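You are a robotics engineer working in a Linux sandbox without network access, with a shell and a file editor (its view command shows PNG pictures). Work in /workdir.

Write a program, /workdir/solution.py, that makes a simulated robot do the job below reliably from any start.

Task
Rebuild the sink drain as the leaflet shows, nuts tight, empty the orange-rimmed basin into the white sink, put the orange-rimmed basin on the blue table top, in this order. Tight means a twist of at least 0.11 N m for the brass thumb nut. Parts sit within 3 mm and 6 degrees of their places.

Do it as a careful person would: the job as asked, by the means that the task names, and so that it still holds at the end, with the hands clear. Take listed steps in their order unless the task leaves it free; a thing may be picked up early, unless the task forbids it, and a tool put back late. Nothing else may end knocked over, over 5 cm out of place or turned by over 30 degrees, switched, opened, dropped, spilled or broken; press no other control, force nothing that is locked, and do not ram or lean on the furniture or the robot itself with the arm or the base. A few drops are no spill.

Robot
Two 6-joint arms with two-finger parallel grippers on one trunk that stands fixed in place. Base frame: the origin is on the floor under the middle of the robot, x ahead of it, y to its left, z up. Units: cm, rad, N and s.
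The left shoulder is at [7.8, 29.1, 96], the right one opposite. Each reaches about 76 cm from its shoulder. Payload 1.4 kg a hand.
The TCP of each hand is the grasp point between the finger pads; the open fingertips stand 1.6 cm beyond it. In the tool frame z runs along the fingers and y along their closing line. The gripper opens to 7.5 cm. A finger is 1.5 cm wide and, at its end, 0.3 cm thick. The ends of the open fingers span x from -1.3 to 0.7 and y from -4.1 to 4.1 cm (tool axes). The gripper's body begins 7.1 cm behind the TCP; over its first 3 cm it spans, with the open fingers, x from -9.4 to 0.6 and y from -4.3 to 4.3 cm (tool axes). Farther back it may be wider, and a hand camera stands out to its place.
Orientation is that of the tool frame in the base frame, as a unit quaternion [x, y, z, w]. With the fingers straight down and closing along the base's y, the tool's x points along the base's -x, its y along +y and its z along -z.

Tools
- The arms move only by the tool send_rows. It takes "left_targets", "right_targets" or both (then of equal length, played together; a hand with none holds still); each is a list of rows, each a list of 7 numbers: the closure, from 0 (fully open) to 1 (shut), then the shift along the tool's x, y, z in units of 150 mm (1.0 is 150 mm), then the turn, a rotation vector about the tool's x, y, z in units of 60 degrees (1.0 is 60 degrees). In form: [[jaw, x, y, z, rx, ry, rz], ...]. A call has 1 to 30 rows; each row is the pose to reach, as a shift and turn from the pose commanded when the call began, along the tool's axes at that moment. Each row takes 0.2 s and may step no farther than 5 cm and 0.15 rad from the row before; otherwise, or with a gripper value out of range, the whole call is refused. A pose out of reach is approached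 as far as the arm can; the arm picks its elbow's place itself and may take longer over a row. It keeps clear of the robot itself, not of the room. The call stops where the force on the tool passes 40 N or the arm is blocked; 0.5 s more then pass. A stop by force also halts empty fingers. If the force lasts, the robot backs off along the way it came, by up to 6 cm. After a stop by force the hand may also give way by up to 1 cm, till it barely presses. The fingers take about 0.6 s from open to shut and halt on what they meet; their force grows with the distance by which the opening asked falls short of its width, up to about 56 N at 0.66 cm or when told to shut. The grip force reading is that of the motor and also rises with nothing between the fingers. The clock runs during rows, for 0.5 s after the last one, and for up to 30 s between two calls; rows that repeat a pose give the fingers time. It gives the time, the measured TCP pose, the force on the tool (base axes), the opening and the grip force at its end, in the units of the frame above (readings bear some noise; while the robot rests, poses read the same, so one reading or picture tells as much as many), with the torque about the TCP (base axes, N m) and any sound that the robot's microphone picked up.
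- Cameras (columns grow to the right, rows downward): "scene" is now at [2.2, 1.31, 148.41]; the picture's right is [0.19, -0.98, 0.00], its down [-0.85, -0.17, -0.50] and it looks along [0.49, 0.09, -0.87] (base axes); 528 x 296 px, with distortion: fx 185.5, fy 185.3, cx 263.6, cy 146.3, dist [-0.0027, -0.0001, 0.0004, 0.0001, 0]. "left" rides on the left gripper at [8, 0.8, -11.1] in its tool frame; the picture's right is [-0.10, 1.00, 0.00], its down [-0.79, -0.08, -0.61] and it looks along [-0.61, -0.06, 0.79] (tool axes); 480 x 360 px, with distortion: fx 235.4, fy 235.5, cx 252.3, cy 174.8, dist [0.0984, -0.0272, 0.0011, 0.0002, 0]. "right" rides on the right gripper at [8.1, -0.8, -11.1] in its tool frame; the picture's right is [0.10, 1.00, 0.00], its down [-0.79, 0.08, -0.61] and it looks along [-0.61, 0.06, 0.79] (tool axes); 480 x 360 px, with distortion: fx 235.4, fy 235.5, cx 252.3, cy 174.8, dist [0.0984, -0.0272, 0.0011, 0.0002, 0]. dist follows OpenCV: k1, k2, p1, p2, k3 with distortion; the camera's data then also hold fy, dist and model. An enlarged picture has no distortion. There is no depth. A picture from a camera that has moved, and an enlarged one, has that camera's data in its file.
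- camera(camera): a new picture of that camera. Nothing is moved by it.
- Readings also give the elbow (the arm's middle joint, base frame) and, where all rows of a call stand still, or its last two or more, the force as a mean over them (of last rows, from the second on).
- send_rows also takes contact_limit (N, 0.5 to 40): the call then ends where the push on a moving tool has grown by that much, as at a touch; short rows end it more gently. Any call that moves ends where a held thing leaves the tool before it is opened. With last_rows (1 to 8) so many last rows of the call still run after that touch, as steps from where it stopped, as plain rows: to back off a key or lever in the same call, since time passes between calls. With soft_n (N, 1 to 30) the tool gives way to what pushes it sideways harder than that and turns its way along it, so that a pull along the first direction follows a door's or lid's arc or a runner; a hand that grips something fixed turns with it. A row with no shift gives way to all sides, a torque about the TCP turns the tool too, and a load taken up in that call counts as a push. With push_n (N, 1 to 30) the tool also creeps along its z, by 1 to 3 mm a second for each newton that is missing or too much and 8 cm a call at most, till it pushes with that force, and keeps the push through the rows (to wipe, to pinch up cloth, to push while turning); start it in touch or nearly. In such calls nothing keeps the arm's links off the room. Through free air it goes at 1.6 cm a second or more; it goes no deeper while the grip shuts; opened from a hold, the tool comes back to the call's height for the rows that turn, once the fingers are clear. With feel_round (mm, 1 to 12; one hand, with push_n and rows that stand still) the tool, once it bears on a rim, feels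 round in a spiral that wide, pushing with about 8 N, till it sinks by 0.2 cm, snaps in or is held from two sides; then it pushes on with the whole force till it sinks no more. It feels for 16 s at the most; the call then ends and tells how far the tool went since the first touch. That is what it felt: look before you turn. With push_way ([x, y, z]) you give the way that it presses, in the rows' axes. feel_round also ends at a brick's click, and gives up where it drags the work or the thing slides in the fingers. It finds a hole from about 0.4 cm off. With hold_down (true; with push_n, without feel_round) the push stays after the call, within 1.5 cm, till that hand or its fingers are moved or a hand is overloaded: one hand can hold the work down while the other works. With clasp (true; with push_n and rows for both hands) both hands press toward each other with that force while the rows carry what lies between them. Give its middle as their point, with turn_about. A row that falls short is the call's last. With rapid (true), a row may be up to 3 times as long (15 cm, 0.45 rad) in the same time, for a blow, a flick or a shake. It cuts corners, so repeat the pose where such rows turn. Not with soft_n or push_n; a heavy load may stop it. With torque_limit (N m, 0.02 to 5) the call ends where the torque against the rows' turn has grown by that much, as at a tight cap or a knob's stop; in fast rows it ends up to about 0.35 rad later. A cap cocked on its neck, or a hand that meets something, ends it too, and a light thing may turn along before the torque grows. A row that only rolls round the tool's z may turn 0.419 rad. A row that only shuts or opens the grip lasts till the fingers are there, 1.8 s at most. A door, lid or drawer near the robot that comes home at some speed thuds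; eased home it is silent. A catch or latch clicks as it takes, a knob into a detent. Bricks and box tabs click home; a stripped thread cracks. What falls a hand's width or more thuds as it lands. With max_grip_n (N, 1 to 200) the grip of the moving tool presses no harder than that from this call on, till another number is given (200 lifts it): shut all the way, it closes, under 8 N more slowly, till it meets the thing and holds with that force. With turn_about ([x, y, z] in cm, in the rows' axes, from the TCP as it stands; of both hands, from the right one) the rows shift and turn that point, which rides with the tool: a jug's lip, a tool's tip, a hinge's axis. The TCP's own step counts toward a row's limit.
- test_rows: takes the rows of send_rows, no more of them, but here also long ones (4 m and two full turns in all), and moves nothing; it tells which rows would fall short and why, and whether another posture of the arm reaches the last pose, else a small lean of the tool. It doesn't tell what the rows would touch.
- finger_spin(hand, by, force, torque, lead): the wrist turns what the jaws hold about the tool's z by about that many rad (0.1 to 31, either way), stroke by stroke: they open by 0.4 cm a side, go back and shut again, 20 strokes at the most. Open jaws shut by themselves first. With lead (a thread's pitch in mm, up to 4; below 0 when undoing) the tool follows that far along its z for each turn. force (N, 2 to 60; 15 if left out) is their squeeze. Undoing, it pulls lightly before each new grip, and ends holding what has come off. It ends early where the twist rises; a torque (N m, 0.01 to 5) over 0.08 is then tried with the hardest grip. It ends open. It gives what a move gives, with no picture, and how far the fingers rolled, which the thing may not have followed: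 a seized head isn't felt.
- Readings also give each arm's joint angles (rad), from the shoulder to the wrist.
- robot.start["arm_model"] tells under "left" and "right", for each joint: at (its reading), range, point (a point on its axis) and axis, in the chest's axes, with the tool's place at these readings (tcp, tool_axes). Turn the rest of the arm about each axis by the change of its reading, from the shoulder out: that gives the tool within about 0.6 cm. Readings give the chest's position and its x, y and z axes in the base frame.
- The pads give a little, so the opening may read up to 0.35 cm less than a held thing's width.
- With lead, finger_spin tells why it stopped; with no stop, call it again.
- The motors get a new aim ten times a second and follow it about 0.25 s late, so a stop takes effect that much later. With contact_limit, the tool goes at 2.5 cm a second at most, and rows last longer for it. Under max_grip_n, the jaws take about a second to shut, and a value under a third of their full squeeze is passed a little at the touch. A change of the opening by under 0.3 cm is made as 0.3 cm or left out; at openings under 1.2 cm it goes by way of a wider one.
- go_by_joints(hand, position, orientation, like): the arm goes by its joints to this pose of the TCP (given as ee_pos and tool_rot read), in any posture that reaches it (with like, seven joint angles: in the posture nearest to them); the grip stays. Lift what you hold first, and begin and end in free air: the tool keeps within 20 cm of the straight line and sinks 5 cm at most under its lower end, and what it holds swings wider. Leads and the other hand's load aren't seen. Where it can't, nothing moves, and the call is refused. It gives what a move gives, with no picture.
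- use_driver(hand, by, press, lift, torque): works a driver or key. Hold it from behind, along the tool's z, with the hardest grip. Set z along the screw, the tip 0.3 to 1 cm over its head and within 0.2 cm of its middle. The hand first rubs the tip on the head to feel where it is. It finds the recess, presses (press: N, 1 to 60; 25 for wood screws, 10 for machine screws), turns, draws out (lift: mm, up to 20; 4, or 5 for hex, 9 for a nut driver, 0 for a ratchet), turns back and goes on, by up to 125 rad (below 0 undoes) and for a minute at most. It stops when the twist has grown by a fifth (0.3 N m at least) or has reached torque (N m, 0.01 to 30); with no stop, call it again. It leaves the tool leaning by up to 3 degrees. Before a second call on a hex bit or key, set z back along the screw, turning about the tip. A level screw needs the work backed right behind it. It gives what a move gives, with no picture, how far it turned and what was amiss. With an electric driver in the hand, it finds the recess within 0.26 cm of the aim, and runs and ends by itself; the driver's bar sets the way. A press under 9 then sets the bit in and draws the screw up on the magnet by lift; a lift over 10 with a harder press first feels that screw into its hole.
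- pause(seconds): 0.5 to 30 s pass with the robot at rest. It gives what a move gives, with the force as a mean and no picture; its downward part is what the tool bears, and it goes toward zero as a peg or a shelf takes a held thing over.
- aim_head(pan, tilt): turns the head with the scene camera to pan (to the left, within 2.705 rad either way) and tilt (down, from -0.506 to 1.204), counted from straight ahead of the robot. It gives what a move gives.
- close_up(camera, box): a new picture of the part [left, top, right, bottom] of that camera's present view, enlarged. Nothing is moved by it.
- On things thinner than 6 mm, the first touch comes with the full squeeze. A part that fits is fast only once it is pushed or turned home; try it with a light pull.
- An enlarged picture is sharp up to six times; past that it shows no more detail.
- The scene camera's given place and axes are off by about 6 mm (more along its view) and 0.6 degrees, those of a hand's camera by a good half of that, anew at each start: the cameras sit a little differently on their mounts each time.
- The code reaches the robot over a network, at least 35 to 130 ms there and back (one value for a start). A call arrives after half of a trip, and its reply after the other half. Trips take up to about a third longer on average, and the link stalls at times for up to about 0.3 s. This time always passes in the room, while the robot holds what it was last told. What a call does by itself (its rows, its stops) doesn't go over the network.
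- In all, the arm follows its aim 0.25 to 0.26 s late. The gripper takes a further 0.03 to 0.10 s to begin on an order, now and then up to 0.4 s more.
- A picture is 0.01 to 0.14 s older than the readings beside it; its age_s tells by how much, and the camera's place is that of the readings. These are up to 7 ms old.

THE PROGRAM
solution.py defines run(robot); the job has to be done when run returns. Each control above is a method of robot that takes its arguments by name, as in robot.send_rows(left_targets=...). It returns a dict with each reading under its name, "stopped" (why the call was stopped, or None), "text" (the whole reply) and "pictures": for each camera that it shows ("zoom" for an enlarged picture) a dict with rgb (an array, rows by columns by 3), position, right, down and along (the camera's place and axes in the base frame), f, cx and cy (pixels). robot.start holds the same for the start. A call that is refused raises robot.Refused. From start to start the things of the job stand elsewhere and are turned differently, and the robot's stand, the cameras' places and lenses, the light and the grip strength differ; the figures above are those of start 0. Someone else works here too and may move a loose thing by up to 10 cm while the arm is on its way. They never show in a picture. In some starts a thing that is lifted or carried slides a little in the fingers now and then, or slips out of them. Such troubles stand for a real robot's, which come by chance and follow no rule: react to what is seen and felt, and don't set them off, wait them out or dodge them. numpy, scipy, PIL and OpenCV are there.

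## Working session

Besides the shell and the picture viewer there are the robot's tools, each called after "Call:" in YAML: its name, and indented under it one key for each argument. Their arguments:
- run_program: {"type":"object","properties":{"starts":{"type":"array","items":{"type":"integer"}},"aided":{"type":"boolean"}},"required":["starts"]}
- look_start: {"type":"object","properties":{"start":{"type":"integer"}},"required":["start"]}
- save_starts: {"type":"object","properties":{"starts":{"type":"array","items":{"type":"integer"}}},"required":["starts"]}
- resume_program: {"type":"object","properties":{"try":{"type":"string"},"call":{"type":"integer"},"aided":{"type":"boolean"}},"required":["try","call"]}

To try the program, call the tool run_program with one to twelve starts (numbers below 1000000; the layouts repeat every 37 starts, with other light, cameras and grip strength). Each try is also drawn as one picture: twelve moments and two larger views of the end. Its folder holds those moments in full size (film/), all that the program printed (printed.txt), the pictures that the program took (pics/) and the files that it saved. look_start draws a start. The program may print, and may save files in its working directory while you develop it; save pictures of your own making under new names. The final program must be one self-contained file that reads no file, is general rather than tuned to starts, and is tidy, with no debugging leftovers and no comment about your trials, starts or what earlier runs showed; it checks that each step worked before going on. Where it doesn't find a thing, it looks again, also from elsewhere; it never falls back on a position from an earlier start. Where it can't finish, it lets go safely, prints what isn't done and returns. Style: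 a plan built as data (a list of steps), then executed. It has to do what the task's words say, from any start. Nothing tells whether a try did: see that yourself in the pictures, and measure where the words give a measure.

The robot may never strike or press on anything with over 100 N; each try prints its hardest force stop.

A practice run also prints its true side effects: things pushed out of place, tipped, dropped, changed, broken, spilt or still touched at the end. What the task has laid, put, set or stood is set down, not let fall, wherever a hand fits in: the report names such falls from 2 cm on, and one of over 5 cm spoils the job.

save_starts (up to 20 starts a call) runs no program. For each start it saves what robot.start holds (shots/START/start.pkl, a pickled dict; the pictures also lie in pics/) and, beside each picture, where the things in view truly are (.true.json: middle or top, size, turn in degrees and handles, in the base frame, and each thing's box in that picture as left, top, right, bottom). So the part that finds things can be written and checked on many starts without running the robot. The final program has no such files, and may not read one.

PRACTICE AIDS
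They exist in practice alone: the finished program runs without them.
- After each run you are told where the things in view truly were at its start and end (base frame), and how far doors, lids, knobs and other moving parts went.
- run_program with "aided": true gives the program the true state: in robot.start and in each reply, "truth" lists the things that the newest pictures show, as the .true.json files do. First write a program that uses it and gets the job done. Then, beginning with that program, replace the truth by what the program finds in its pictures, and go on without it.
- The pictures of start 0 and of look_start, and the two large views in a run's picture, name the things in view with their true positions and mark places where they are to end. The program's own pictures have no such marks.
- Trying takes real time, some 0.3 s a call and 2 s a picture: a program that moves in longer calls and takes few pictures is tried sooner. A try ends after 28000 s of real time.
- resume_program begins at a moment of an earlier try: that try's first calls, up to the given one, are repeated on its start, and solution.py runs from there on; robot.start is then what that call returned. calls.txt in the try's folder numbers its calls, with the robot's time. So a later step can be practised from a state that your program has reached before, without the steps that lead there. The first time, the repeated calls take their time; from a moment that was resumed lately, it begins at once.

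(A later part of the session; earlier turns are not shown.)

```bash
cd /workdir/dev; cat src/b_vision.py
```

```text
# ------------------------------------------------------------------ pictures

class View:
    """A picture with its camera's pose and lens."""

    def __init__(self, picture, white=None):
        self.raw = cv2.GaussianBlur(picture["rgb"].astype(np.float32), (0, 0), 0.9)
        self.height, self.width = self.raw.shape[:2]
        axes = np.array([picture["right"], picture["down"], picture["along"]], float).T
        self.read = Pose(picture["position"], Rotation.from_matrix(axes).as_matrix())
        self.camera = self.read
        self.focal = np.array([picture["f"], picture.get("fy", picture["f"])], float)
        self.middle = np.array([picture["cx"], picture["cy"]], float)
        self.distortion = np.array(picture.get("dist", np.zeros(5)), float)
        self.joints = self.tool = self.solids = None
        self.balance(np.full(3, 170.0) if white is None else white)

    def balance(self, white):
        self.image = ((self.raw + 3) / white).astype(np.float32)

    def pixels(self, points):
        inside = (np.asarray(points, float) - self.camera.p) @ self.camera.R
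        depth = np.maximum(inside[..., 2], 1e-3)
        x, y = inside[..., 0] / depth, inside[..., 1] / depth
        r = np.minimum(x * x + y * y, 2.5)
        k1, k2, p1, p2, k3 = self.distortion
        grow = 1 + r * (k1 + r * (k2 + r * k3))
        return np.stack([x * grow + 2 * p1 * x * y + p2 * (r + 2 * x * x),
                         y * grow + 2 * p2 * x * y + p1 * (r + 2 * y * y)], -1) * self.focal + self.middle

    def rays(self, pixels):
        pixels = np.asarray(pixels, float)
        plain = ((pixels - self.middle) / self.focal).reshape(-1, 1, 2)
        if self.distortion.any():
            plain = cv2.undistortPoints(plain, np.eye(3), self.distortion)
        rays = np.c_[plain.reshape(-1, 2), np.ones(len(plain))] @ self.camera.R.T
        return rays.reshape(pixels.shape[:-1] + (3,))

    def on_level(self, pixels, z):
        rays = self.rays(pixels)
        return self.camera.p + rays * ((z - self.camera.p[2]) / np.minimum(rays[..., 2:], -1e-3))

    def colours(self, pixels):
        grid = np.asarray(pixels, np.float32)
        flat = grid if grid.ndim == 3 else grid.reshape(1, -1, 2)
        found = cv2.remap(self.image, flat[..., 0], flat[..., 1], cv2.INTER_LINEAR, borderMode=cv2.BORDER_REPLICATE)
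        return found.reshape(grid.shape[:-1] + (3,))

    def within(self, pixels, border=2):
        u, v = pixels[..., 0], pixels[..., 1]
        return (u >= border) & (v >= border) & (u < self.width - 1 - border) & (v < self.height - 1 - border)

    def sees(self, points):
        """Which points lie in the picture, and not behind the camera's own hand."""
        seen = self.within(self.pixels(points))
        if self.solids is not None:
            to_tool = self.tool.inverse()
            seen &= ~hidden_by(self.solids, to_tool(self.camera.p), to_tool(points))
        return seen

    def scale(self, point):
        """Pixels for each cm at that point."""
        return self.focal[0] / max(1.0, (point - self.camera.p) @ self.camera.axis)

    def box_round(self, points, zoom=6.0):
        """The box to enlarge to have these points in it."""
        pixels = self.pixels(points)
        size = np.array([self.width, self.height], float)
        low, high = np.clip(pixels.min(0), 0, size), np.clip(pixels.max(0), 0, size)
        half = size / 2 * np.clip(((high - low) / size).max(), 1 / zoom, 1)
        middle = np.clip((low + high) / 2, half, size - half)
        return [float(x) for x in np.r_[middle - half, middle + half]]


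def hue(colours):
    """Redness and blueness against green, and brightness, of white-balanced colours."""
    red, green, blue = colours[..., 0], colours[..., 1], colours[..., 2]
    return np.log(red / green), np.log(blue / green), (red + green + blue) / 3


def looks_like(kind, colours):
    """From 0 to 1, how well the colours suit that kind of thing."""
    red, blue, bright = hue(colours)
    if kind == "cup":
        return ramp(red, -0.33, -0.55) * ramp(blue, 0.25, 0.1)
    if kind == "funnel":
        return ramp(blue, 0.3, 0.45)
    if kind == "sieve":
        return ramp(blue, -0.35, -0.6) * ramp(red, 0.6, 0.45)
    if kind == "nut":
        return ramp(blue, -0.12, -0.3) * ramp(red, 0.6, 0.45)
    if kind in ("ball", "basin"):
        return ramp(red, 0.3, 0.55)
    if kind == "grate":
        return ramp(blue, -0.02, -0.07) * ramp(blue, -0.45, -0.3) * ramp(bright, 0.25, 0.4) * ramp(np.abs(red), 0.2, 0.12)
    if kind == "ring":
        return ramp(bright, 0.34, 0.22) * ramp(np.abs(red), 0.35, 0.22) * ramp(np.abs(blue), 0.35, 0.22)
    return ramp(np.abs(red), 0.22, 0.14) * ramp(np.abs(blue), 0.22, 0.14)


# ------------------------------------------------------------------ fitting round things to a picture

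@dataclass(frozen=True)
class Rim:
    """A circle of a thing; its own surface lies inside (1) or outside (-1) of it."""
    radius: float
    z: float
    solid: int = 1
    arc: str = "all"        # or the half that is "near" to or "far" from the camera


RIMS = {
    "cup": [Rim(2.01, 4.0), Rim(1.755, 4.0, -1)],
    "ball": [],
    "ring": [Rim(2.9, 0.13, 1, "near"), Rim(2.89, 0.67, 1, "far"), Rim(2.44, 0.77, -1, "near"),
             Rim(2.4, 0.03, -1, "far")],
    "funnel": [Rim(2.89, 3.4), Rim(2.2, 3.4, -1), Rim(2.89, 2.7, 1, "near")],
    "sieve": [Rim(2.9, 1.5), Rim(1.78, 1.5, -1), Rim(2.89, 0.98, 1, "near")],
    "grate": [Rim(4.7, 0.3), Rim(4.7, 0.02, 1, "near")],
    "nut": [Rim(0.88, 1.4), Rim(0.26, 1.4, -1), Rim(0.885, 0.0, 1, "near")],
    "basin": [Rim(14.25, 11.5), Rim(12.85, 10.15, -1, "far")],
    "drain": [Rim(FLANGE_RADIUS, 0.0), Rim(4.82, -0.08), Rim(3.03, -0.62)],
    "flange": [Rim(FLANGE_RADIUS, 0.0), Rim(4.82, -0.08, 1, "far")],
}

# the parts that can fall over: points of their hulls, and the tilt at which they lie on their sides
HULLS = {"cup": drum(0.0, 2.1, 4.0, 36), "nut": drum(0.0, 0.88, 1.4, 36),
         "funnel": np.vstack([circle(1.2), drum(2.7 * UP, 2.9, 0.7, 36)])}
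LYING = {"cup": np.pi / 2, "nut": np.pi / 2, "funnel": 1.0}


@dataclass
class Fit:
    pose: Pose
    support: float          # the share of the visible outline at which an edge was found
    seen: float             # the share of the outline that is visible
    weight: np.ndarray      # what the edges tell of place and tilt, as an information matrix
    error: float

    def good(self, support=0.6, seen=0.3):
        return self.support >= support and self.seen >= seen


def fallen(kind, pose):
    return kind in HULLS and pose.tilt > 0.7


def silhouette(corners, eye):
    """Even points round a convex body as an eye sees it, with tangents and directions into it."""
    rays = (corners - eye) @ swing(UP, unit(corners.mean(0) - eye))
    loop = corners[ConvexHull(rays[:, :2] / rays[:, 2:]).vertices]
    loop = np.vstack([loop, loop[:1]])
    run = np.r_[0, np.cumsum(np.linalg.norm(np.diff(loop, axis=0), axis=1))]
    points, ahead = (np.transpose([np.interp(np.arange(72) * run[-1] / 72 + more, run, x) for x in loop.T]) for more in (0, 0.01))
    return points, unit(ahead - points), unit(corners.mean(0) - points)


def outline(kind, pose, eye):
    """Points of the thing's edges, tangents and directions into its surface, in its own frame."""
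    eye = pose.inverse()(eye)
    if fallen(kind, pose):
        return silhouette(HULLS[kind], eye)
    if kind == "ball":
        sight = eye - BALL_RADIUS * UP
        ring = circle(1.0) @ swing(UP, unit(sight)).T
        sine = BALL_RADIUS / norm(sight)
        points = BALL_RADIUS * (UP + ring * np.sqrt(1 - sine ** 2) + unit(sight) * sine)
        return points, np.cross(unit(sight), ring), -ring
    points, tangents, inward = [], [], []
    for rim in RIMS[kind]:
        out = circle(1.0, n=int(np.clip(24 + 16 * rim.radius, 24, 120)))
        facing = out @ eye - rim.radius
        out = out[{"all": np.ones(len(out), bool), "near": facing > 0.5, "far": facing < -0.5}[rim.arc]]
        points.append(out * rim.radius + rim.z * UP)
        tangents.append(np.cross(UP, out))
        inward.append(-rim.solid * out)
    return np.vstack(points), np.vstack(tangents), np.vstack(inward)


def edge_strengths(view, kind, pose, pixels, normals, reach):
    """Along each outward normal: how much each place looks like the thing's edge, and the gradient."""
    steps = np.arange(-reach - 2.5, reach + 2.6, 0.5)
    places = pixels[:, None] + normals[:, None] * steps[None, :, None]
    colours = view.colours(places)
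    inner, outer = colours[:, :-10], colours[:, 10:]
    gradient = np.linalg.norm(colours[:, 6:-4] - colours[:, 4:-6], axis=-1)
    contrast = gradient / (np.linalg.norm(inner + outer, axis=-1) / 2 + 0.15)
    strength = np.tanh(contrast / 0.04) * looks_like(kind, inner) * view.within(places[:, 5:-5])
    ratio = outer.sum(-1) / inner.sum(-1)
    if kind in ("drain", "flange"):
        strength *= np.maximum(ramp(ratio, 1.0, 1.06), 0.5 * (kind == "flange")) * looks_like(kind, outer)
    elif kind == "ring":
        strength *= ramp(ratio, 1.15, 1.5)
    elif kind == "ball" or fallen(kind, pose):
        strength *= 1 - 0.9 * looks_like(kind, outer)
    peak = np.zeros(gradient.shape, bool)
    peak[:, 1:-1] = (gradient[:, 1:-1] >= gradient[:, :-2]) & (gradient[:, 1:-1] > gradient[:, 2:])
    before, after = np.roll(gradient, 1, 1), np.roll(gradient, -1, 1)
    fine = 0.25 * np.clip((before - after) / np.minimum(before - 2 * gradient + after, -1e-9), -1, 1)
    return strength * peak, steps[5:-5] + fine


def fit(view, kind, guess, spread, tilt=0.02, mask=None, pivot=None):
    """Find the pose of a round thing near a guess; spread and tilt, about its foot or a pivot, say how far off that may be."""
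    sigma = np.r_[np.broadcast_to(spread, 3), np.broadcast_to(tilt, 2)]
    dice = np.random.default_rng(0)
    state = np.zeros(5)

    def posed(x):
        return guess.turned(turn(guess.R @ [x[3], x[4], 0]), pivot).shifted(x[:3])

    pivot = guess.p if pivot is None else pivot
    first = float(np.clip(2.5 * max(sigma[:3].max(), sigma[3:].max() * norm(guess.p - pivot)) * view.scale(guess.p), 4, 40))
    result = Fit(guess, 0.0, 0.0, np.zeros((5, 5)), np.inf)
    for stage, reach in enumerate((first, max(4.0, first / 3), 3.0, 2.0)):
        pose = posed(state)
        points, tangents, inward = outline(kind, pose, view.camera.p)
        seen = view.sees(pose(points))
        if mask is not None:
            seen &= mask(pose(points))
        if seen.sum() < 8:
            return result
        points, tangents, inward = points[seen], tangents[seen], inward[seen]
        pixels = view.pixels(pose(points))
        normals = unit(view.pixels(pose(points + 0.01 * tangents)) - pixels)[:, ::-1] * [1, -1]
        normals *= -np.sign(((view.pixels(pose(points + 0.01 * inward)) - pixels) * normals).sum(1))[:, None]
        slope = np.stack([((view.pixels(posed(state + 1e-3 * e)(points)) - pixels) * normals).sum(1)
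                          for e in np.eye(5)], 1) * 1e3 * sigma
        strength, offset = edge_strengths(view, kind, pose, pixels, normals, np.ceil(reach))
        rows, columns = np.nonzero(strength > 0.15)
        if len(rows) < 6:
            return result
        prior, step = state / sigma, np.zeros(5)
        if stage < 2:
            odds = strength[rows, columns] ** 2
            picks = dice.choice(len(rows), (600, 4), p=odds / odds.sum())
            a, b = slope[rows[picks]], offset[rows[picks], columns[picks]]
            steps = np.linalg.solve(a.transpose(0, 2, 1) @ a + 0.3 * np.eye(5),
                                    a.transpose(0, 2, 1) @ b[..., None] - 0.3 * prior[:, None])[..., 0]
            steps[0] = 0
            near = np.max([np.roll(strength, k, 1) * np.exp(-(k / 4.0) ** 2) for k in range(-6, 7)], 0)
            index = np.round(2 * (steps @ slope.T + np.ceil(reach))).astype(int)
            inside = (index >= 0) & (index < near.shape[1])
            score = (near[np.arange(len(near)), np.clip(index, 0, near.shape[1] - 1)] * inside).sum(1)
            step = steps[np.argmax(score - 0.7 * ((steps + prior) ** 2).sum(1))]
        for width in (2.0, 1.5, 1.0, 1.0, 0.8):
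            pull = strength * np.exp(-0.5 * ((offset - (slope @ step)[:, None]) / width) ** 2)
            best = pull.argmax(1)
            weight, wanted = pull[np.arange(len(pull)), best], offset[np.arange(len(pull)), best]
            information = slope.T @ (slope * weight[:, None])
            step = np.linalg.solve(information + np.eye(5), slope.T @ (weight * wanted) - prior)
        state = state + step * sigma
    miss = np.abs(wanted - slope @ step)
    found = (weight > 0.15) & (miss < 1.2)
    return Fit(posed(state), float(found.mean()), float(seen.mean()), information / np.outer(sigma, sigma),
               float(np.median(miss[found])) if found.any() else np.inf)


# ------------------------------------------------------------------ finding things in a picture

# the height at which a thing shows its colour, between which radii, and from where on it must not
PATCHES = {"cup": (2.6, 0, 1.7, 3.7), "ball": (1.1, 0, 0.8, 1.7), "ring": (0.5, 2.4, 2.9, 3.5),
           "funnel": (3.0, 0, 2.5, 3.9), "sieve": (1.4, 1.9, 2.7, 3.5), "grate": (0.3, 3.5, 4.5, 5.2),
           "nut": (0.9, 0, 0.7, 1.5), "basin": (11.3, 13.3, 14.1, 16.5)}


def grid(low, high, z, step):
    x, y = np.meshgrid(np.arange(low[0], high[0], step), np.arange(low[1], high[1], step), indexing="ij")
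    return np.stack([x, y, np.full(x.shape, z)], -1)


def patch_scores(view, kind, places):
    """For each place of a grid, up to 1, how well the picture shows such a thing standing there."""
    z, inner, outer, beyond = PATCHES[kind]
    step = places[1, 0, 0] - places[0, 0, 0]
    seen = view.sees(places.reshape(-1, 3) + z * UP).reshape(places.shape[:2]).astype(np.float32)
    colours = view.colours(view.pixels(places + z * UP))
    like = looks_like(kind, colours)
    if kind == "ring":
        red, _, bright = hue(colours)
        around = cv2.GaussianBlur(np.log(bright) * seen, (0, 0), 1.5 / step) / (cv2.GaussianBlur(seen, (0, 0), 1.5 / step) + 1e-6)
        like = ramp(around - np.log(bright), 0.1, 0.4) * ramp(np.abs(red), 0.45, 0.3)
    steps = np.arange(-int((beyond + 0.7) / step), int((beyond + 0.7) / step) + 1) * step
    radius = np.hypot(*np.meshgrid(steps, steps))

    def mean(low, high, least):
        kernel = ((radius >= low) & (radius <= high)).astype(np.float32)
        total, count = (cv2.filter2D(values.astype(np.float32), -1, kernel, borderType=cv2.BORDER_CONSTANT)
                        for values in (like * seen, seen))
        return total / np.maximum(count, least * kernel.sum())

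    scores = mean(inner, outer, 0.6) - 2 * mean(beyond, beyond + 0.7, 0.3)
    return scores - 2 * mean(0, 1.7, 0.3) if kind == "ring" else scores


def best_patch(places, scores):
    """The middle of the best-scoring patch, and its score."""
    best = np.unravel_index(scores.argmax(), scores.shape)
    weights = np.clip(scores - scores[best] + 0.1, 0, None) * (level_distance(places, places[best]) < 1.5)
    return np.tensordot(weights, places, 2) / weights.sum(), float(scores[best])


def find_leaflet(view, drain):
    """The line x = a y + b on which the white leaflet stands behind the parts, or None."""
    places = grid(drain[:2] + (8, 20), drain[:2] + (34, 44), TABLE_Z, 0.25)[:, ::4]
    pixels = view.pixels(places)
    red, blue, bright = hue(view.colours(pixels))
    white = (np.abs(blue - red) < 0.15) & (blue > -0.1) & (bright > 0.5) & view.within(pixels)
    begins = white[:-4] & white[2:-2] & white[4:]
    feet = np.array([places[column.argmax(), k] for k, column in enumerate(begins.T) if column.any()])
    if len(feet) < 8:
        return None
    lines = [np.polyfit([a[1], b[1]], [a[0], b[0]], 1) for k, a in enumerate(feet) for b in feet[k + 5:]]
    on_line = max((np.abs(np.polyval(line, feet[:, 1]) - feet[:, 0]) < 0.5 for line in lines if abs(line[0]) < 0.5),
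                  key=np.sum, default=np.zeros(1))
    return np.polyfit(feet[on_line, 1], feet[on_line, 0], 1) if on_line.sum() >= 8 else None


def finger_corner(view, which, gap):
    """The pixel of the outer corner of a dark finger's end against a brighter ground, or None."""
    ends = view.tool([[0.7, which * (gap / 2 + y), z] for y, z in ((0.3, 1.6), (0.5, 0.1), (0.0, 1.6))])
    corner, back, inner = view.pixels(ends)
    steps = np.arange(-1.2, 1.2, 0.008) * view.scale(ends[0])
    places = corner + np.stack(np.meshgrid(steps, steps), -1)
    score = 1.0
    for along, other, shares in ((back - corner, inner - corner, np.linspace(0.1, 0.8, 8)),
                                 (inner - corner, back - corner, np.linspace(0.3, 0.7, 3))):
        out = unit(along)[::-1] * [1.2, -1.2]
        out *= -np.sign(out @ other)
        sides = [[hue(view.colours(places + share * along + way * out))[2] for share in shares] for way in (1, -1)]
        score = score * np.clip(np.log(np.divide(*sides)), 0, None).mean(0) * ramp(np.mean(sides[1], 0), 0.9, 0.7)
    if score.max() < 0.02:
        return None
    best = places[np.unravel_index(score.argmax(), score.shape)]
    weights = np.clip(score - 0.8 * score.max(), 0, None) * (np.linalg.norm(places - best, axis=-1) < 4)
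    return np.tensordot(weights, places, 2) / weights.sum()


def find_flange(view, around, reach):
    """The middle of a dark disc on the sink's white floor, and that white; None if there is none."""
    step = 0.4
    x, y = np.meshgrid(*[np.arange(-reach - 9, reach + 9, step)] * 2, indexing="ij")
    places = np.stack([x + around[0], y + around[1], np.full(x.shape, FLOOR_Z)], -1)
    seen = view.sees(places.reshape(-1, 3)).reshape(x.shape).astype(np.float32)
    colours = view.colours(view.pixels(places))
    red, blue, bright = hue(colours)
    level = (np.log(bright) - 2 * np.maximum(0, blue - red - 0.25)).astype(np.float32)
    u, v = np.meshgrid(*[np.arange(-21, 22) * step] * 2, indexing="ij")
    radius, angle = np.hypot(u, v), np.arctan2(v, u)

    def mean(where):
        kernel = (where / where.sum()).astype(np.float32)
        share = cv2.filter2D(seen, -1, kernel, borderType=cv2.BORDER_CONSTANT)
        return cv2.filter2D(level * seen, -1, kernel, borderType=cv2.BORDER_CONSTANT) / (share + 1e-6), share

    contrasts = []
    for k in range(8):
        sector = np.abs(wrap(angle - k * np.pi / 4)) < np.pi / 8
        (inner, inner_seen), (outer, outer_seen) = (mean(sector & (radius > low) & (radius < high))
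                                                    for low, high in ((3.8, 5.4), (6.0, 7.6)))
        contrasts.append(np.where(np.minimum(inner_seen, outer_seen) > 0.4, np.minimum(outer - inner, 0.5), 0))
    score = np.sort(contrasts, 0)[1:].mean(0) * (np.maximum(np.abs(x), np.abs(y)) <= reach)
    best = np.unravel_index(score.argmax(), score.shape)
    if score[best] < 0.2:
        return None
    distance = np.linalg.norm(places - places[best], axis=-1)
    floor = view.pixels(places[(distance > 6.5) & (distance < 9) & (seen > 0)]).round().astype(int)
    whites = view.raw[floor[:, 1], floor[:, 0]] + 3
    return places[best], whites[whites.sum(1) >= np.median(whites.sum(1))].mean(0)


def find_studs(view, drain):
    """The direction in which the drain's two studs stand, or None."""
    angles = np.pi / 2 + np.arange(-0.35, 0.35, 0.005)
    scores = np.zeros(len(angles))
    for way in (0, np.pi):
        feet = drain(STUDS[0, 1] * np.c_[np.cos(angles + way), np.sin(angles + way), 0 * angles])
        across = unit(np.cross(UP, feet - view.camera.p))[:, None]
        middles = feet[:, None] + np.linspace(0.0, 0.8, 9)[:, None] * UP
        seen = view.sees(middles.reshape(-1, 3)).reshape(middles.shape[:2])
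        for side in (-1, 1):
            inner, outer = (np.log(hue(view.colours(view.pixels(middles + side * r * across)))[2]) for r in (0.21, 0.29))
            scores += (np.tanh(np.abs(inner - outer) / 0.15) * seen).mean(1)
    return peak(angles, scores) if scores.max() > 1.5 * np.median(scores) else None


def peak(places, scores):
    """Where the scores are highest, finer than their steps."""
    best = scores.argmax()
    weights = np.clip(scores - (0.8 * scores[best] + 0.2 * np.median(scores)), 0, None)
    weights[np.abs(np.arange(len(scores)) - best) > 12] = 0
    return float(weights @ places / max(weights.sum(), 1e-9))


def find_holes(view, grate):
    """The direction in which the grate's two holes lie, or None."""
    angles = np.arange(-1.7, 1.7, 0.01)
    scores, count = np.zeros(len(angles)), np.zeros(len(angles))
    for way in (0, np.pi):
        middles = STUDS[0, 1] * np.c_[np.cos(angles + way), np.sin(angles + way), 0 * angles] + 0.3 * UP
        rims = [grate.with_yaw(0.0)(middles[:, None] + circle(radius, n=16)) for radius in (0.29, 0.47)]
        seen = view.sees(rims[1].reshape(-1, 3)).reshape(len(angles), -1).mean(1) > 0.7
        colours = np.log([view.colours(view.pixels(rim)) for rim in rims])
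        inner, outer = np.tanh(np.linalg.norm(colours - np.median(colours[1], 1)[:, None], axis=-1) / 0.2).mean(2)
        scores += seen * (inner - outer)
        count += seen
    scores /= np.maximum(count, 1) ** 0.5
    return peak(angles, scores) if scores.max() > 0.35 else None


def on_its_head(view, kind, pose):
    """Whether this is a nut that shows the wide mouth of its underside."""
    colours = np.log([view.colours(view.pixels(pose(circle(radius, PARTS["nut"].height)))) for radius in (0.36, 0.56)])
    inner, outer = np.tanh(np.linalg.norm(colours - np.median(colours[1], 0), axis=-1) / 0.25).mean(1)
    return kind == "nut" and inner - outer > 0.4


def find_tabs(view, basin):
    """The direction in which the basin's two orange tabs lie."""
    angles = np.arange(0, np.pi, 0.03)
    turns = angles[:, None] + np.r_[np.linspace(-0.22, 0.22, 9), np.pi + np.linspace(-0.22, 0.22, 9)]
    points = basin + np.stack([15.4 * np.cos(turns), 15.4 * np.sin(turns), np.full(turns.shape, 11.1)], -1)
    seen = view.sees(points.reshape(-1, 3)).reshape(turns.shape)
    scores = (looks_like("basin", view.colours(view.pixels(points))) * seen).sum(1) / np.maximum(seen.sum(1), 9)
    weights = np.clip(scores - 0.8 * scores.max(), 0, None)
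    return float(np.angle(weights @ np.exp(2j * angles)) / 2)
```

```bash
cd /workdir/dev; cat src/a_base.py | sed -n 1,140p; cat mm.py; sed -n 1,60p ana.py
```

```text
"""Rebuild a sink drain from its loose parts, then empty a basin into the sink.

Lengths are in cm and angles in rad, in the robot's base frame.  The arms do not stand where they
are read to, so each is first calibrated on the drain with its own camera, and every grip and fit
is aimed by matching the known circles of the parts to the edges in that camera's pictures.
"""
from dataclasses import dataclass
from functools import lru_cache

import cv2
import numpy as np
from scipy.optimize import least_squares
from scipy.spatial import ConvexHull
from scipy.spatial.transform import Rotation

# ------------------------------------------------------------------ the workplace

TABLE_Z = 74.0
RIM_Z = 74.4
FLOOR_Z = 67.0                          # of the sink, level with the drain's flange
SINK_INNER = np.array([19.3, 15.2])     # half sizes about the drain
SINK_OUTER = np.array([21.3, 17.2])
TABLE_FRONT, TABLE_BACK, TABLE_SIDE = 24.0, 45.0, 64.0      # the top's edges, from the drain
TAP = np.array([15.0, -6.0, 27.0])      # the spout's end, from the drain
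FLANGE_RADIUS = 5.6
BORE = [(4.82, 0.0), (3.05, -0.6), (2.6, -2.85)]        # radius and height of the drain's steps
CUP_MOUTH = (1.76, -3.7)                # the same of the seated trap cup's rim
MIDDLE = np.zeros(3)                    # places in the drain, from its middle
STUDS = np.array([[0.0, 3.9, 0.0], [0.0, -3.9, 0.0]])
STUD_TOP = 1.05
BALL_RADIUS = 1.08
BASIN_RADIUS, BASIN_HEIGHT = 16.0, 11.6
UP = np.array([0.0, 0.0, 1.0])


@dataclass(frozen=True)
class Part:
    """A part's size, how it is gripped and where it belongs.  Heights are those of its foot."""
    radius: float
    height: float
    entry: float        # over the sink's floor, where it begins to go in
    seat: float         # over the sink's floor, in the finished drain
    drop: float         # how far above its seat it may be let go, where the fingers get no deeper
    ends: float         # how far above its foot the fingers end
    touch: float        # how far above their ends they touch it
    free_gap: float
    grip_gap: float     # wider than the free gap for a part that is gripped from inside
    back: float = 0.0   # how far it is gripped from the fingers' middle toward their lower corner
    press: float = 0.0  # how much lower the fingers are sent, so that they bear on the ground

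    @property
    def hollow(self):
        return self.grip_gap > self.free_gap


PARTS = {
    "cup": Part(2.25, 4.0, -0.3, -7.7, 1.5, 3.0, 1.0, 0.6, 2.45),
    "fallen cup": Part(2.25, 4.0, 0.0, 0.0, 0.0, 2.0, 0.9, 6.2, 3.7),
    "ball": Part(1.1, 2.2, -0.3, -7.3, 4.3, 0.85, 0.25, 3.6, 1.6),
    "ring": Part(2.9, 0.8, -0.3, -2.85, 0.8, 0.36, 0.44, 1.6, 4.3, press=0.35),
    "funnel": Part(2.9, 3.4, -0.3, -4.75, 2.4, 3.0, 0.2, 6.6, 5.3, back=0.25),
    "sieve": Part(2.9, 1.5, -0.3, -2.35, 1.8, 1.1, 0.2, 6.6, 5.3, back=0.25),
    "grate": Part(4.7, 2.2, STUD_TOP, -0.5, 0.2, 1.0, 0.5, 3.0, 0.6),
    "nut": Part(0.9, 1.4, STUD_TOP, 0.3, 0.2, 0.6, 0.35, 3.2, 1.15),
}


class Trouble(Exception):
    """A step did not work out."""


# ------------------------------------------------------------------ geometry

def rot_x(a):
    c, s = np.cos(a), np.sin(a)
    return np.array([[1, 0, 0], [0, c, -s], [0, s, c]])


def rot_y(a):
    c, s = np.cos(a), np.sin(a)
    return np.array([[c, 0, s], [0, 1, 0], [-s, 0, c]])


def rot_z(a):
    c, s = np.cos(a), np.sin(a)
    return np.array([[c, -s, 0], [s, c, 0], [0, 0, 1]])


def turn(vector):
    return cv2.Rodrigues(np.asarray(vector, float))[0]


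def turn_of(matrix):
    return Rotation.from_matrix(matrix).as_rotvec()


def norm(v):
    return float(np.linalg.norm(v))


def unit(v):
    return np.asarray(v, float) / np.linalg.norm(v, axis=-1, keepdims=True)


def wrap(angle, period=2 * np.pi):
    return (angle + period / 2) % period - period / 2


def ramp(x, zero, one):
    return np.clip((x - zero) / (one - zero), 0, 1)


def swing(a, b):
    """The smallest rotation that takes direction a to direction b."""
    axis = np.cross(a, b)
    return turn(axis / max(norm(axis), 1e-12) * np.arctan2(norm(axis), a @ b))


def circle(radius, z=0.0, n=48):
    a = np.arange(n) * 2 * np.pi / n
    return np.c_[radius * np.cos(a), radius * np.sin(a), np.full(n, z)]


def drum(place, radius, height, n=12):
    """Points round the foot and the top of an upright cylinder."""
    return place + np.vstack([circle(radius, 0, n), circle(radius, height, n)])


def level_distance(points, place):
    return np.linalg.norm((np.asarray(points) - place)[..., :2], axis=-1)


class Pose:
    """A place p and axes R."""

    def __init__(self, p=(0, 0, 0), R=None):
        self.p = np.array(p, float)
        self.R = np.eye(3) if R is None else np.array(R, float)

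    def __matmul__(self, other):
# mm.py cols scale RUN.START:i,j ...
from ana import *
ims=[]
for a in sys.argv[3:]:
    r,idx=a.split(':'); R=Run(r)
    for i in map(int,idx.split(',')):
        F=[f for f in R.fits if f['view']['index']==i]
        if F:
            v=R.view(F[-1]['view']); im=show(v); best={}
            for f in F:
                if f['kind'] not in best or f['support']>best[f['kind']]['support']: best[f['kind']]=f
            for f in best.values(): draw(R.view(f['view']),f['kind'],unpack(f['pose']),im,None,(0,0,255) if f['support']>.6 else (255,0,255))
        else: im=show(View(R.pic(i)))
        cv2.putText(im,'%s:%d'%(r,i),(3,22),0,0.7,(0,255,0),2); ims.append(im)
mont(ims,int(sys.argv[1]),scale=float(sys.argv[2]),gain=False)
from prog import *
import pickle,glob,json,sys,os
from mont import mont
np.set_printoptions(precision=2,suppress=True,linewidth=200)
def unpack(x): return Pose(x[1],x[2]) if isinstance(x,tuple) and len(x)==3 and isinstance(x[0],str) else x
def rundir(d):
    a=str(d).split('.'); return glob.glob('/workdir/runs/%03d_start%s'%(int(a[0]),a[1] if len(a)>1 else '*'))[0]
class Run:
    def __init__(s,d=-1):
        s.dir=rundir(d)
        s.__dict__.update(pickle.load(open(s.dir+'/log.pkl','rb'))); s.pics=sorted(glob.glob(s.dir+'/pics/*.png'),key=lambda f:int(os.path.basename(f).split('_')[0]))
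        s.off=len(s.pics)-getattr(s,'npic',len(s.pics))
    def bgr(s,i): return cv2.imread(s.pics[i+s.off])
    def pic(s,i):
        p=json.load(open(s.pics[i+s.off][:-4]+'.json')); p['rgb']=s.bgr(i)[:,:,::-1]; return p
    def view(s,m):
        v=View(s.pic(m['index']),m['white']); v.__dict__.update({k:unpack(x) for k,x in m.items()}); return v
def show(v): return (255*(v.image[:,:,::-1]/max(.6,np.percentile(v.image,99))).clip(0,1)**.8).astype(np.uint8)
def draw(v,kind,pose,im=None,rims=None,col=(0,0,255)):
    im=show(v) if im is None else im
    P=pose(outline(kind,pose,v.camera.p)[0])
    for u in v.pixels(P[v.sees(P)]): cv2.circle(im,tuple(np.int32(u*16).tolist()),10,col,-1,cv2.LINE_AA,4)
    return im
def pics(R,idx,cols=4,scale=0.7):
    ims=[]
    for i in idx:
        F=[f for f in R.fits if f['view']['index']==i]
        if F:
            v=R.view(F[-1]['view']); im=show(v); last={f['kind']:f for f in F}
            for f in last.values(): draw(R.view(f['view']),f['kind'],unpack(f['pose']),im,f['rims'] and [Rim(*r) for r in f['rims']],(0,0,255) if f['support']>.6 else (255,0,255))
        else: im=show(View(R.pic(i)))
        cv2.putText(im,str(i),(3,22),0,0.8,(0,255,0),2); ims.append(im)
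    mont(ims,cols,scale=scale,gain=False)
if __name__=='__main__':
    pics(Run(sys.argv[1]),eval('np.r_[%s]'%sys.argv[2]),int(sys.argv[3]) if len(sys.argv)>3 else 4,float(sys.argv[4]) if len(sys.argv)>4 else 0.7)
```

```bash
cd /workdir/runs; grep -v "fit#" 054_start91/lines.txt | cut -c1-260 | tail -60
```

```text
[278 468s p55] set_gap l 3.70 -> 4.36 51N cup[30.8 46.7 76. ] y118.0 t0
[282 480s p55] creep l tip [48.66 21.13 77.81] miss [ 0.07  0.01 -0.12] F [-0.  0. -0.] gap 4.36 held [48.75 22.15 77.94] ax[ -8.5 -54.7] cup[48.9 19.6 78.4] y-17.0 t73
[283 481s p55] creep l tip [48.69 21.14 77.06] miss [ 0.04 -0.    0.04] F [-2.  1.  1.] gap 4.36 held [48.77 22.16 77.19] ax[ -8.5 -54.7] cup[48.9 19.6 77.7] y-18.0 t73
[284 482s p55] creep l tip [48.86 21.09 76.65] miss [-0.13  0.05 -0.06] F [ 0. -0.  0.] gap 4.36 held [48.95 22.11 76.78] ax[ -8.6 -54.6] cup[49.1 19.5 77.3] y-18.0 t73
[285 483s p55] creep l tip [48.7  21.22 76.32] miss [ 0.03 -0.08 -0.12] F [ 2. -1.  1.] gap 4.36 held [48.78 22.24 76.44] ax[ -8.6 -54.7] cup[48.9 19.6 76.9] y-18.0 t73
[286 484s p55] creep l tip [48.65 21.18 75.87] miss [ 0.08 -0.04  0.03] F [-1. -0.  0.] gap 4.36 held [48.74 22.19 76.  ] ax[ -8.5 -54.7] cup[48.9 19.6 76.5] y-18.0 t73
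[287 485s p55] set_gap l 6.20 -> 6.16 0N cup[48.5 18.7 76.3] y-8.0 t90
[288 486s p55] < turn_over = (P[48.82 22.16 76.03] t1.31 [48.51 20.25 74.  ])  cup[48.5 18.7 76.3] y-8.0 t90
[291 493s p56] < sight_fallen  cup [48.51 20.25 74.  ] 1.41 = P[47.76 19.5  78.23] t3.12  cup[48.5 18.7 76.3] y-8.0 t90
[291 493s p56] > turn_over  cup P[47.76 19.5  78.23] t3.12 [47.76 19.55 74.  ]
[293 500s p56] creep l tip [48.33 20.22 80.96] miss [-0.02  0.02 -0.12] F [-0.  1.  0.] gap 6.16  cup[48.5 18.7 76.3] y-8.0 t90
[295 502s p57] creep l tip [48.34 20.04 80.16] miss [-0.07  0.04 -0.12] F [1. 0. 0.] gap 6.16  cup[48.5 18.7 76.3] y-8.0 t90
[296 502s p57] creep l tip [48.2  20.04 79.22] miss [ 0.02 -0.12  0.01] F [-0.  1.  0.] gap 6.16  cup[48.5 18.7 76.3] y-8.0 t90
[297 503s p57] creep l tip [48.15 19.87 78.37] miss [ 0.04 -0.1   0.05] F [-0.  0.  1.] gap 6.16  cup[48.5 18.7 76.3] y-8.0 t90
[298 504s p57] creep l tip [48.18 19.62 77.54] miss [-0.03 -0.    0.08] F [-0.  1.  1.] gap 6.16  cup[48.5 18.7 76.3] y-8.0 t90
[299 505s p57] creep l tip [48.2  19.6  76.91] miss [-0.06  0.01 -0.1 ] F [-0.  0.  0.] gap 6.16  cup[48.5 18.7 76.3] y-8.0 t90
[300 506s p57] creep l tip [48.15 19.64 76.12] miss [-0.   -0.03 -0.11] F [0. 0. 0.] gap 6.16  cup[48.5 18.7 76.3] y-8.0 t90
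[301 507s p57] creep l tip [48.12 19.63 75.16] miss [ 0.02 -0.02  0.04] F [-1.  0.  1.] gap 6.16  cup[48.5 18.7 76.3] y-8.0 t90
[302 509s p57] set_gap l 3.70 -> 4.02 34N cup[48.8 19.  76.3] y0.0 t89
[306 518s p57] creep l tip [28.45 45.61 77.71] miss [ 0.04 -0.06  0.  ] F [-1. -0.  1.] gap 4.01 held [30.95 47.   78.9 ] ax[-48.3 -26.7] cup[30.6 45.6 77.3] y-104.0 t81
[307 519s p57] creep l tip [28.51 45.62 77.16] miss [-0.02 -0.06 -0.05] F [-0. -2. -0.] gap 4.01 held [31.01 47.   78.35] ax[-48.3 -26.7] cup[30.7 45.6 76.8] y-104.0 t81
[308 520s p57] creep l tip [28.53 45.64 76.81] miss [-0.04 -0.08 -0.2 ] F [0. 0. 1.] gap 4.01 held [31.03 47.02 78.  ] ax[-48.3 -26.7] cup[30.7 45.7 76.4] y-104.0 t81
[309 521s p57] creep l tip [28.5  45.65 76.77] miss [-0.01 -0.1  -0.56] F [-1.  1.  3.] gap 4.01 held [31.   47.04 77.96] ax[-48.3 -26.7] cup[30.7 45.6 76.4] y-104.0 t81
[310 522s p57] creep l tip [28.53 45.61 76.76] miss [-0.04 -0.05 -0.85] F [-0. -0.  4.] gap 4.01 held [31.03 46.98 77.95] ax[-48.4 -26.6] cup[30.6 45.6 76.4] y-104.0 t82
[311 523s p57] set_gap l 6.20 -> 6.21 0N cup[27.9 43.6 76.3] y29.0 t90
[312 524s p57] < turn_over = (P[30.99 46.94 77.1 ] t1.84 [29.3  46.01 74.  ])  cup[26.3 42.7 76.3] y29.0 t90
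[312 524s p57] TIPPED cup[26.3 42.7 76.3] y29.0 t90
[314 527s p58] survey grate[53.8 40.6] sieve[58.3 16.8] funnel[34.8 26.8] cup[26.  42.7] ring[30.2 19.3] ball[26.4  4.2] nut[34.8 38.6] nut[37.  13.7] cup[26.3 42.7 76.3] y29.0 t90
[314 527s p58] < best_hand  cup P[25.98 42.65 74.  ] t0.00 None = (L (0.10 1.16 0.30))  cup[26.3 42.7 76.3] y29.0 t90
[316 532s p59] < sight_part  L cup P[25.98 42.65 74.  ] t0.00 1.00 = None  cup[26.3 42.7 76.3] y29.0 t90
[319 536s p60] < sight_fallen  cup [25.98 42.65 74.  ] 3.71 = P[26.37 41.56 76.26] t1.56  cup[26.3 42.7 76.3] y29.0 t90
[319 536s p60] > turn_over  cup P[26.37 41.56 76.26] t1.56 [25.42 43.33 74.  ]
[319 536s p60] < turning_place  L fallen cup 0.80 = (0.22 1.22 [30.   47.23 74.  ])  cup[26.3 42.7 76.3] y29.0 t90
[321 542s p60] creep l tip [25.33 43.34 81.28] miss [ 0.08 -0.14 -0.12] F [ 0. -0.  1.] gap 6.24  cup[26.3 42.7 76.3] y29.0 t90
[323 543s p61] creep l tip [25.38 42.74 80.32] miss [ 0.02 -0.07 -0.03] F [-1.  1.  1.] gap 6.24  cup[26.3 42.7 76.3] y29.0 t90
[324 544s p61] creep l tip [25.44 42.44 79.49] miss [ 0.05  0.1  -0.01] F [-0.  0.  1.] gap 6.24  cup[26.3 42.7 76.3] y29.0 t90
[325 545s p61] creep l tip [25.65 42.5  78.68] miss [-0.06 -0.09 -0.01] F [0. 0. 0.] gap 6.24  cup[26.3 42.7 76.3] y29.0 t90
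[326 546s p61] creep l tip [25.59 42.32 77.86] miss [ 0.09 -0.05  0.  ] F [-0.  1.  2.] gap 6.24  cup[26.3 42.7 76.3] y29.0 t90
[327 547s p61] creep l tip [25.65 42.35 77.09] miss [ 0.03 -0.08 -0.04] F [-0. -0. -0.] gap 6.24  cup[26.3 42.7 76.3] y29.0 t90
[328 548s p61] creep l tip [25.62 42.28 76.19] miss [ 0.06 -0.01  0.06] F [-0.  0.  0.] gap 6.24  cup[26.3 42.7 76.3] y29.0 t90
[329 549s p61] creep l tip [25.6  42.36 75.4 ] miss [ 0.08 -0.09  0.04] F [ 0. -0. -1.] gap 6.24  cup[26.3 42.7 76.3] y29.0 t90
[330 551s p61] set_gap l 3.70 -> 4.36 50N cup[26.3 42.6 76.2] y29.0 t90
[333 557s p61] creep l tip [30.16 47.85 77.56] miss [ 0.03 -0.05 -0.1 ] F [0. 0. 0.] gap 4.36 held [29.8  46.77 76.47] ax[ 4.8 14.8] cup[30.6 46.5 78.1] y-52.0 t164
[334 558s p61] creep l tip [30.22 47.82 76.9 ] miss [-0.02 -0.02 -0.04] F [-0.  0.  1.] gap 4.35 held [29.85 46.73 75.81] ax[ 5.  14.9] cup[30.7 46.4 77.5] y-53.0 t164
[335 559s p61] creep l tip [30.28 47.78 76.4 ] miss [-0.08  0.02 -0.04] F [-1.  1.  2.] gap 4.35 held [29.92 46.7  75.31] ax[ 4.8 14.8] cup[30.7 46.4 77. ] y-53.0 t164
[336 560s p61] creep l tip [30.19 47.84 75.93] miss [ 0.   -0.03  0.03] F [-1. -0.  2.] gap 4.35 held [29.84 46.75 74.83] ax[ 4.7 14.6] cup[30.7 46.4 76.5] y-53.0 t164
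[337 561s p61] creep l tip [30.37 48.01 75.9 ] miss [-0.17 -0.21 -0.24] F [-0.  0.  2.] gap 4.35 held [30.02 46.94 74.79] ax[ 4.2 14.2] cup[30.9 46.6 76.5] y-53.0 t165
[338 562s p61] set_gap l 6.20 -> 6.15 0N cup[30.8 46.3 76. ] y-53.0 t180
[339 564s p61] < turn_over = (P[29.84 46.72 74.56] t0.27 [30.   47.23 74.  ])  cup[30.8 46.3 76. ] y-53.0 t180
[342 569s p62] < sight_fallen  cup [30.   47.23 74.  ] 1.26 = None  cup[30.8 46.3 76. ] y-53.0 t180
[342 569s p62] TROUBLE the cup does not stand where it was seen cup[30.8 46.3 76. ] y-53.0 t180
[342 569s p62] > let_go  L 85.54
[343 570s p62] < let_go = None  cup[30.8 46.3 76. ] y-53.0 t180
[343 570s p62] > let_go  R 98.40
[344 571s p62] < let_go = None  cup[30.8 46.3 76. ] y-53.0 t180
[346 574s p63] survey grate[53.8 40.6] sieve[58.3 16.8] funnel[34.7 26.8] cup[30.5 46.1] ring[30.2 19.3] ball[26.4  4.2] nut[34.8 38.6] nut[37.  13.7] cup[30.8 46.3 76. ] y-53.0 t180
[346 574s p63] < best_hand  cup P[30.53 46.15 74.  ] t0.00 None = (L (0.01 0.78 0.35))  cup[30.8 46.3 76. ] y-53.0 t180
[348 578s p64] < sight_part  L cup P[30.53 46.15 74.  ] t0.00 1.00 = P[29.9  47.16 73.72] t0.02  cup[30.8 46.3 76. ] y-53.0 t180
[348 578s p64] UPRIGHT 1 cup[30.8 46.3 76. ] y-53.0 t180
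[348 578s p64] DONE
```

```bash
cd /workdir/dev; python3 mm.py 4 0.75 54.91:56,60,62,64,21,22,23,59
```

```text
(no output)
```

View /workdir/m.png

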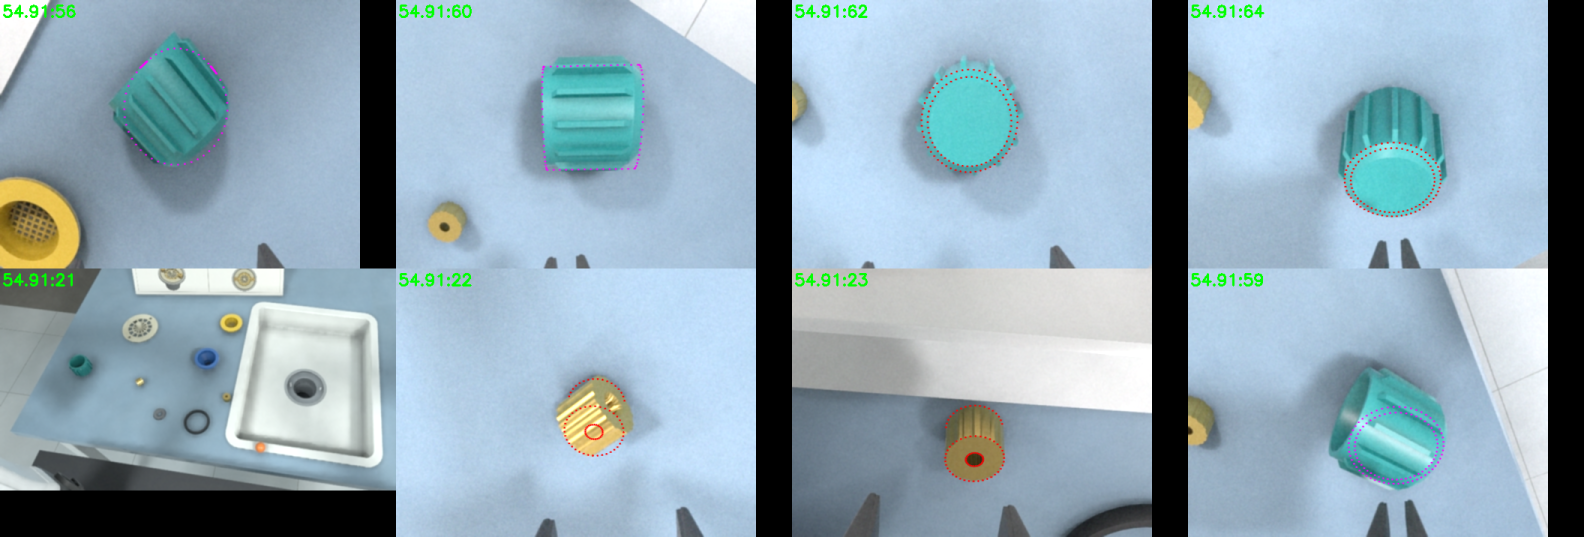

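```bash
cd /workdir/dev; cat dbg.py | head -120; cat g22.py
```

```text
# ================= development wrapper (not part of the final program)
import pickle, time, traceback, copy
np.set_printoptions(precision=2, suppress=True, linewidth=220)
CALLS, FITS, NPIC, CHECK = [], [], [3], {}
_call = Link.call
def call(self, control, **a):
    r = _call(self, control, **a)
    for p in r.get('pictures', {}).values():
        p['index'] = NPIC[0]; NPIC[0] += 1
    extra = [l for l in r['text'].split('\n') if not l.startswith(('left_', 'right_', 'chest', 'head', 'clock')) and 'joints allow' not in l and not (l.startswith('stops so far') and ';' not in l)] if 'left_ee_pos' in r else []
    CALLS.append((control, a, {k: v for k, v in r.items() if k not in ('pictures',)}))
    if extra: say('  >>', control, '; '.join(extra)[:260])
    return r
Link.call = call
def clock(): return next((c[2]['clock'] for c in CALLS[::-1] if 'clock' in c[2]), 0)
LINES = []
def say(*a, loud=False):
    line = '[%d %.0fs p%d] ' % (len(CALLS), clock(), NPIC[0] - 1) + ' '.join(str(x) if not isinstance(x, float) else '%.2f' % x for x in a)
    LINES.append(line)
    if loud or LOUD: print(line)
LOUD = False
_vinit = View.__init__
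def vinit(self, picture, white=None):
    _vinit(self, picture, white); self.index = picture.get('index')
View.__init__ = vinit
_bal = View.balance
def bal(self, white): _bal(self, white); self.white = white
View.balance = bal
def pack(x):
    if isinstance(x, Pose): return ('Pose', x.p, x.R)
    return x
def meta(view): return {k: pack(v) for k, v in view.__dict__.items() if k not in ('raw', 'image')}
_fit = fit
def fit(view, kind, guess, spread, tilt=0.02, mask=None, pivot=None, rims=None):
    f = _fit(view, kind, guess, spread, tilt, mask, pivot)
    FITS.append(dict(view=meta(view), kind=kind, guess=pack(guess), spread=spread, tilt=tilt, rims=rims and [tuple(r.__dict__.values()) for r in rims], pose=pack(f.pose), support=f.support, seen=f.seen, error=f.error, call=len(CALLS)))
    LINES.append('      fit#%d p%s %s at %s d %s tilt %s sup %.2f seen %.2f err %.2f' % (len(FITS) - 1, view.index, kind, f.pose.p, f.pose.p - guess.p, np.degrees(f.pose.axis[:2]).round(1), f.support, f.seen, f.error))
    return f
def truth(link):
    T = {}
    for t in CALLS[-1][2].get('truth', []) if CALLS else link.first.get('truth', []):
        n = t['name'].split()[-1]
        T[n + '2' if n in T else n] = t
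    return T
def tr(link, n):
    t = truth(link).get(n)
    return None if t is None else (t['centre'], t['yaw'], t['tilt'])
def dump():
    pickle.dump(dict(calls=CALLS, fits=FITS, check=CHECK, npic=NPIC[0]), open('log.pkl', 'wb'))
    open('lines.txt', 'w').write('\n'.join(LINES) + '\n')
import base64, zlib
def freeze(x, memo):
    if isinstance(x, Link): return ('@link',)
    if type(x).__module__ == Pose.__module__ and not isinstance(x, type):
        if id(x) in memo: return ('@ref', id(x))
        memo[id(x)] = x
        return ('@obj', id(x), type(x).__name__, {k: freeze(v, memo) for k, v in x.__dict__.items()})
    if isinstance(x, dict): return {k: freeze(v, memo) for k, v in x.items()}
    if isinstance(x, list): return [freeze(v, memo) for v in x]
    if isinstance(x, tuple): return ('@tuple', [freeze(v, memo) for v in x])
    return x
def thaw(x, link, memo):
    if isinstance(x, tuple):
        if x[0] == '@link': return link
        if x[0] == '@ref': return memo[x[1]]
        if x[0] == '@tuple': return tuple(thaw(v, link, memo) for v in x[1])
        o = memo[x[1]] = object.__new__(globals()[x[2]]); o.__dict__.update({k: thaw(v, link, memo) for k, v in x[3].items()}); return o
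    if isinstance(x, dict): return {k: thaw(v, link, memo) for k, v in x.items()}
    if isinstance(x, list): return [thaw(v, link, memo) for v in x]
    return x
BASE = [0]
def checkpoint(name, site):
    CHECK[name] = dict(call=BASE[0] + len(CALLS), site=freeze(site, {}), last={k: v for k, v in site.link.last.items() if k not in ('pictures', 'text')},
                       first={'pictures': {c: dict(p, rgb=np.zeros(p['rgb'].shape, np.uint8)) for c, p in site.link.first['pictures'].items()}})
    say('CHECK', name, 'call', BASE[0] + len(CALLS))
STATE = None
def resumed(robot):
    c = pickle.loads(zlib.decompress(base64.b64decode(STATE))); link = Link(robot); link.first = dict(c['first'], truth=robot.start.get('truth', []))
    link.last = robot.start if 'left_ee_pos' in robot.start else c['last']; BASE[0] = c['call']
    return thaw(c['site'], link, {})
from ana import *
# radial profile of the nut's top in every well fitted nut picture
ims=[]
for r in sys.argv[1:]:
    R=Run(r); done=set()
    for f in R.fits:
        i=f['view']['index']
        if f['kind']!='nut' or f['support']<0.6 or i in done: continue
        done.add(i); v=R.view(f['view']); P=unpack(f['pose'])
        rs=np.arange(0.18,0.6,0.04)
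        C=np.log(np.array([v.colours(v.pixels(P(circle(x,1.4,24)))) for x in rs]))
        ref=np.median(C[-3:].reshape(-1,3),0)
        d=np.tanh(np.linalg.norm(C-ref,axis=-1)/0.25).mean(1)
        print(r,i,'sc %.0f sup %.2f'%(v.scale(P.p),f['support']),d)
        c=v.pixels(P(1.0*UP)); s=v.scale(P.p)*1.5
        M=np.array([[60/s,0,60-60/s*c[0]],[0,60/s,60-60/s*c[1]]]); im=cv2.warpAffine(show(v),M,(120,120),flags=cv2.INTER_CUBIC); cv2.putText(im,str(i),(2,12),0,0.45,(0,255,0),1); ims.append(im)
mont(ims,9,scale=1.2,gain=False)
```

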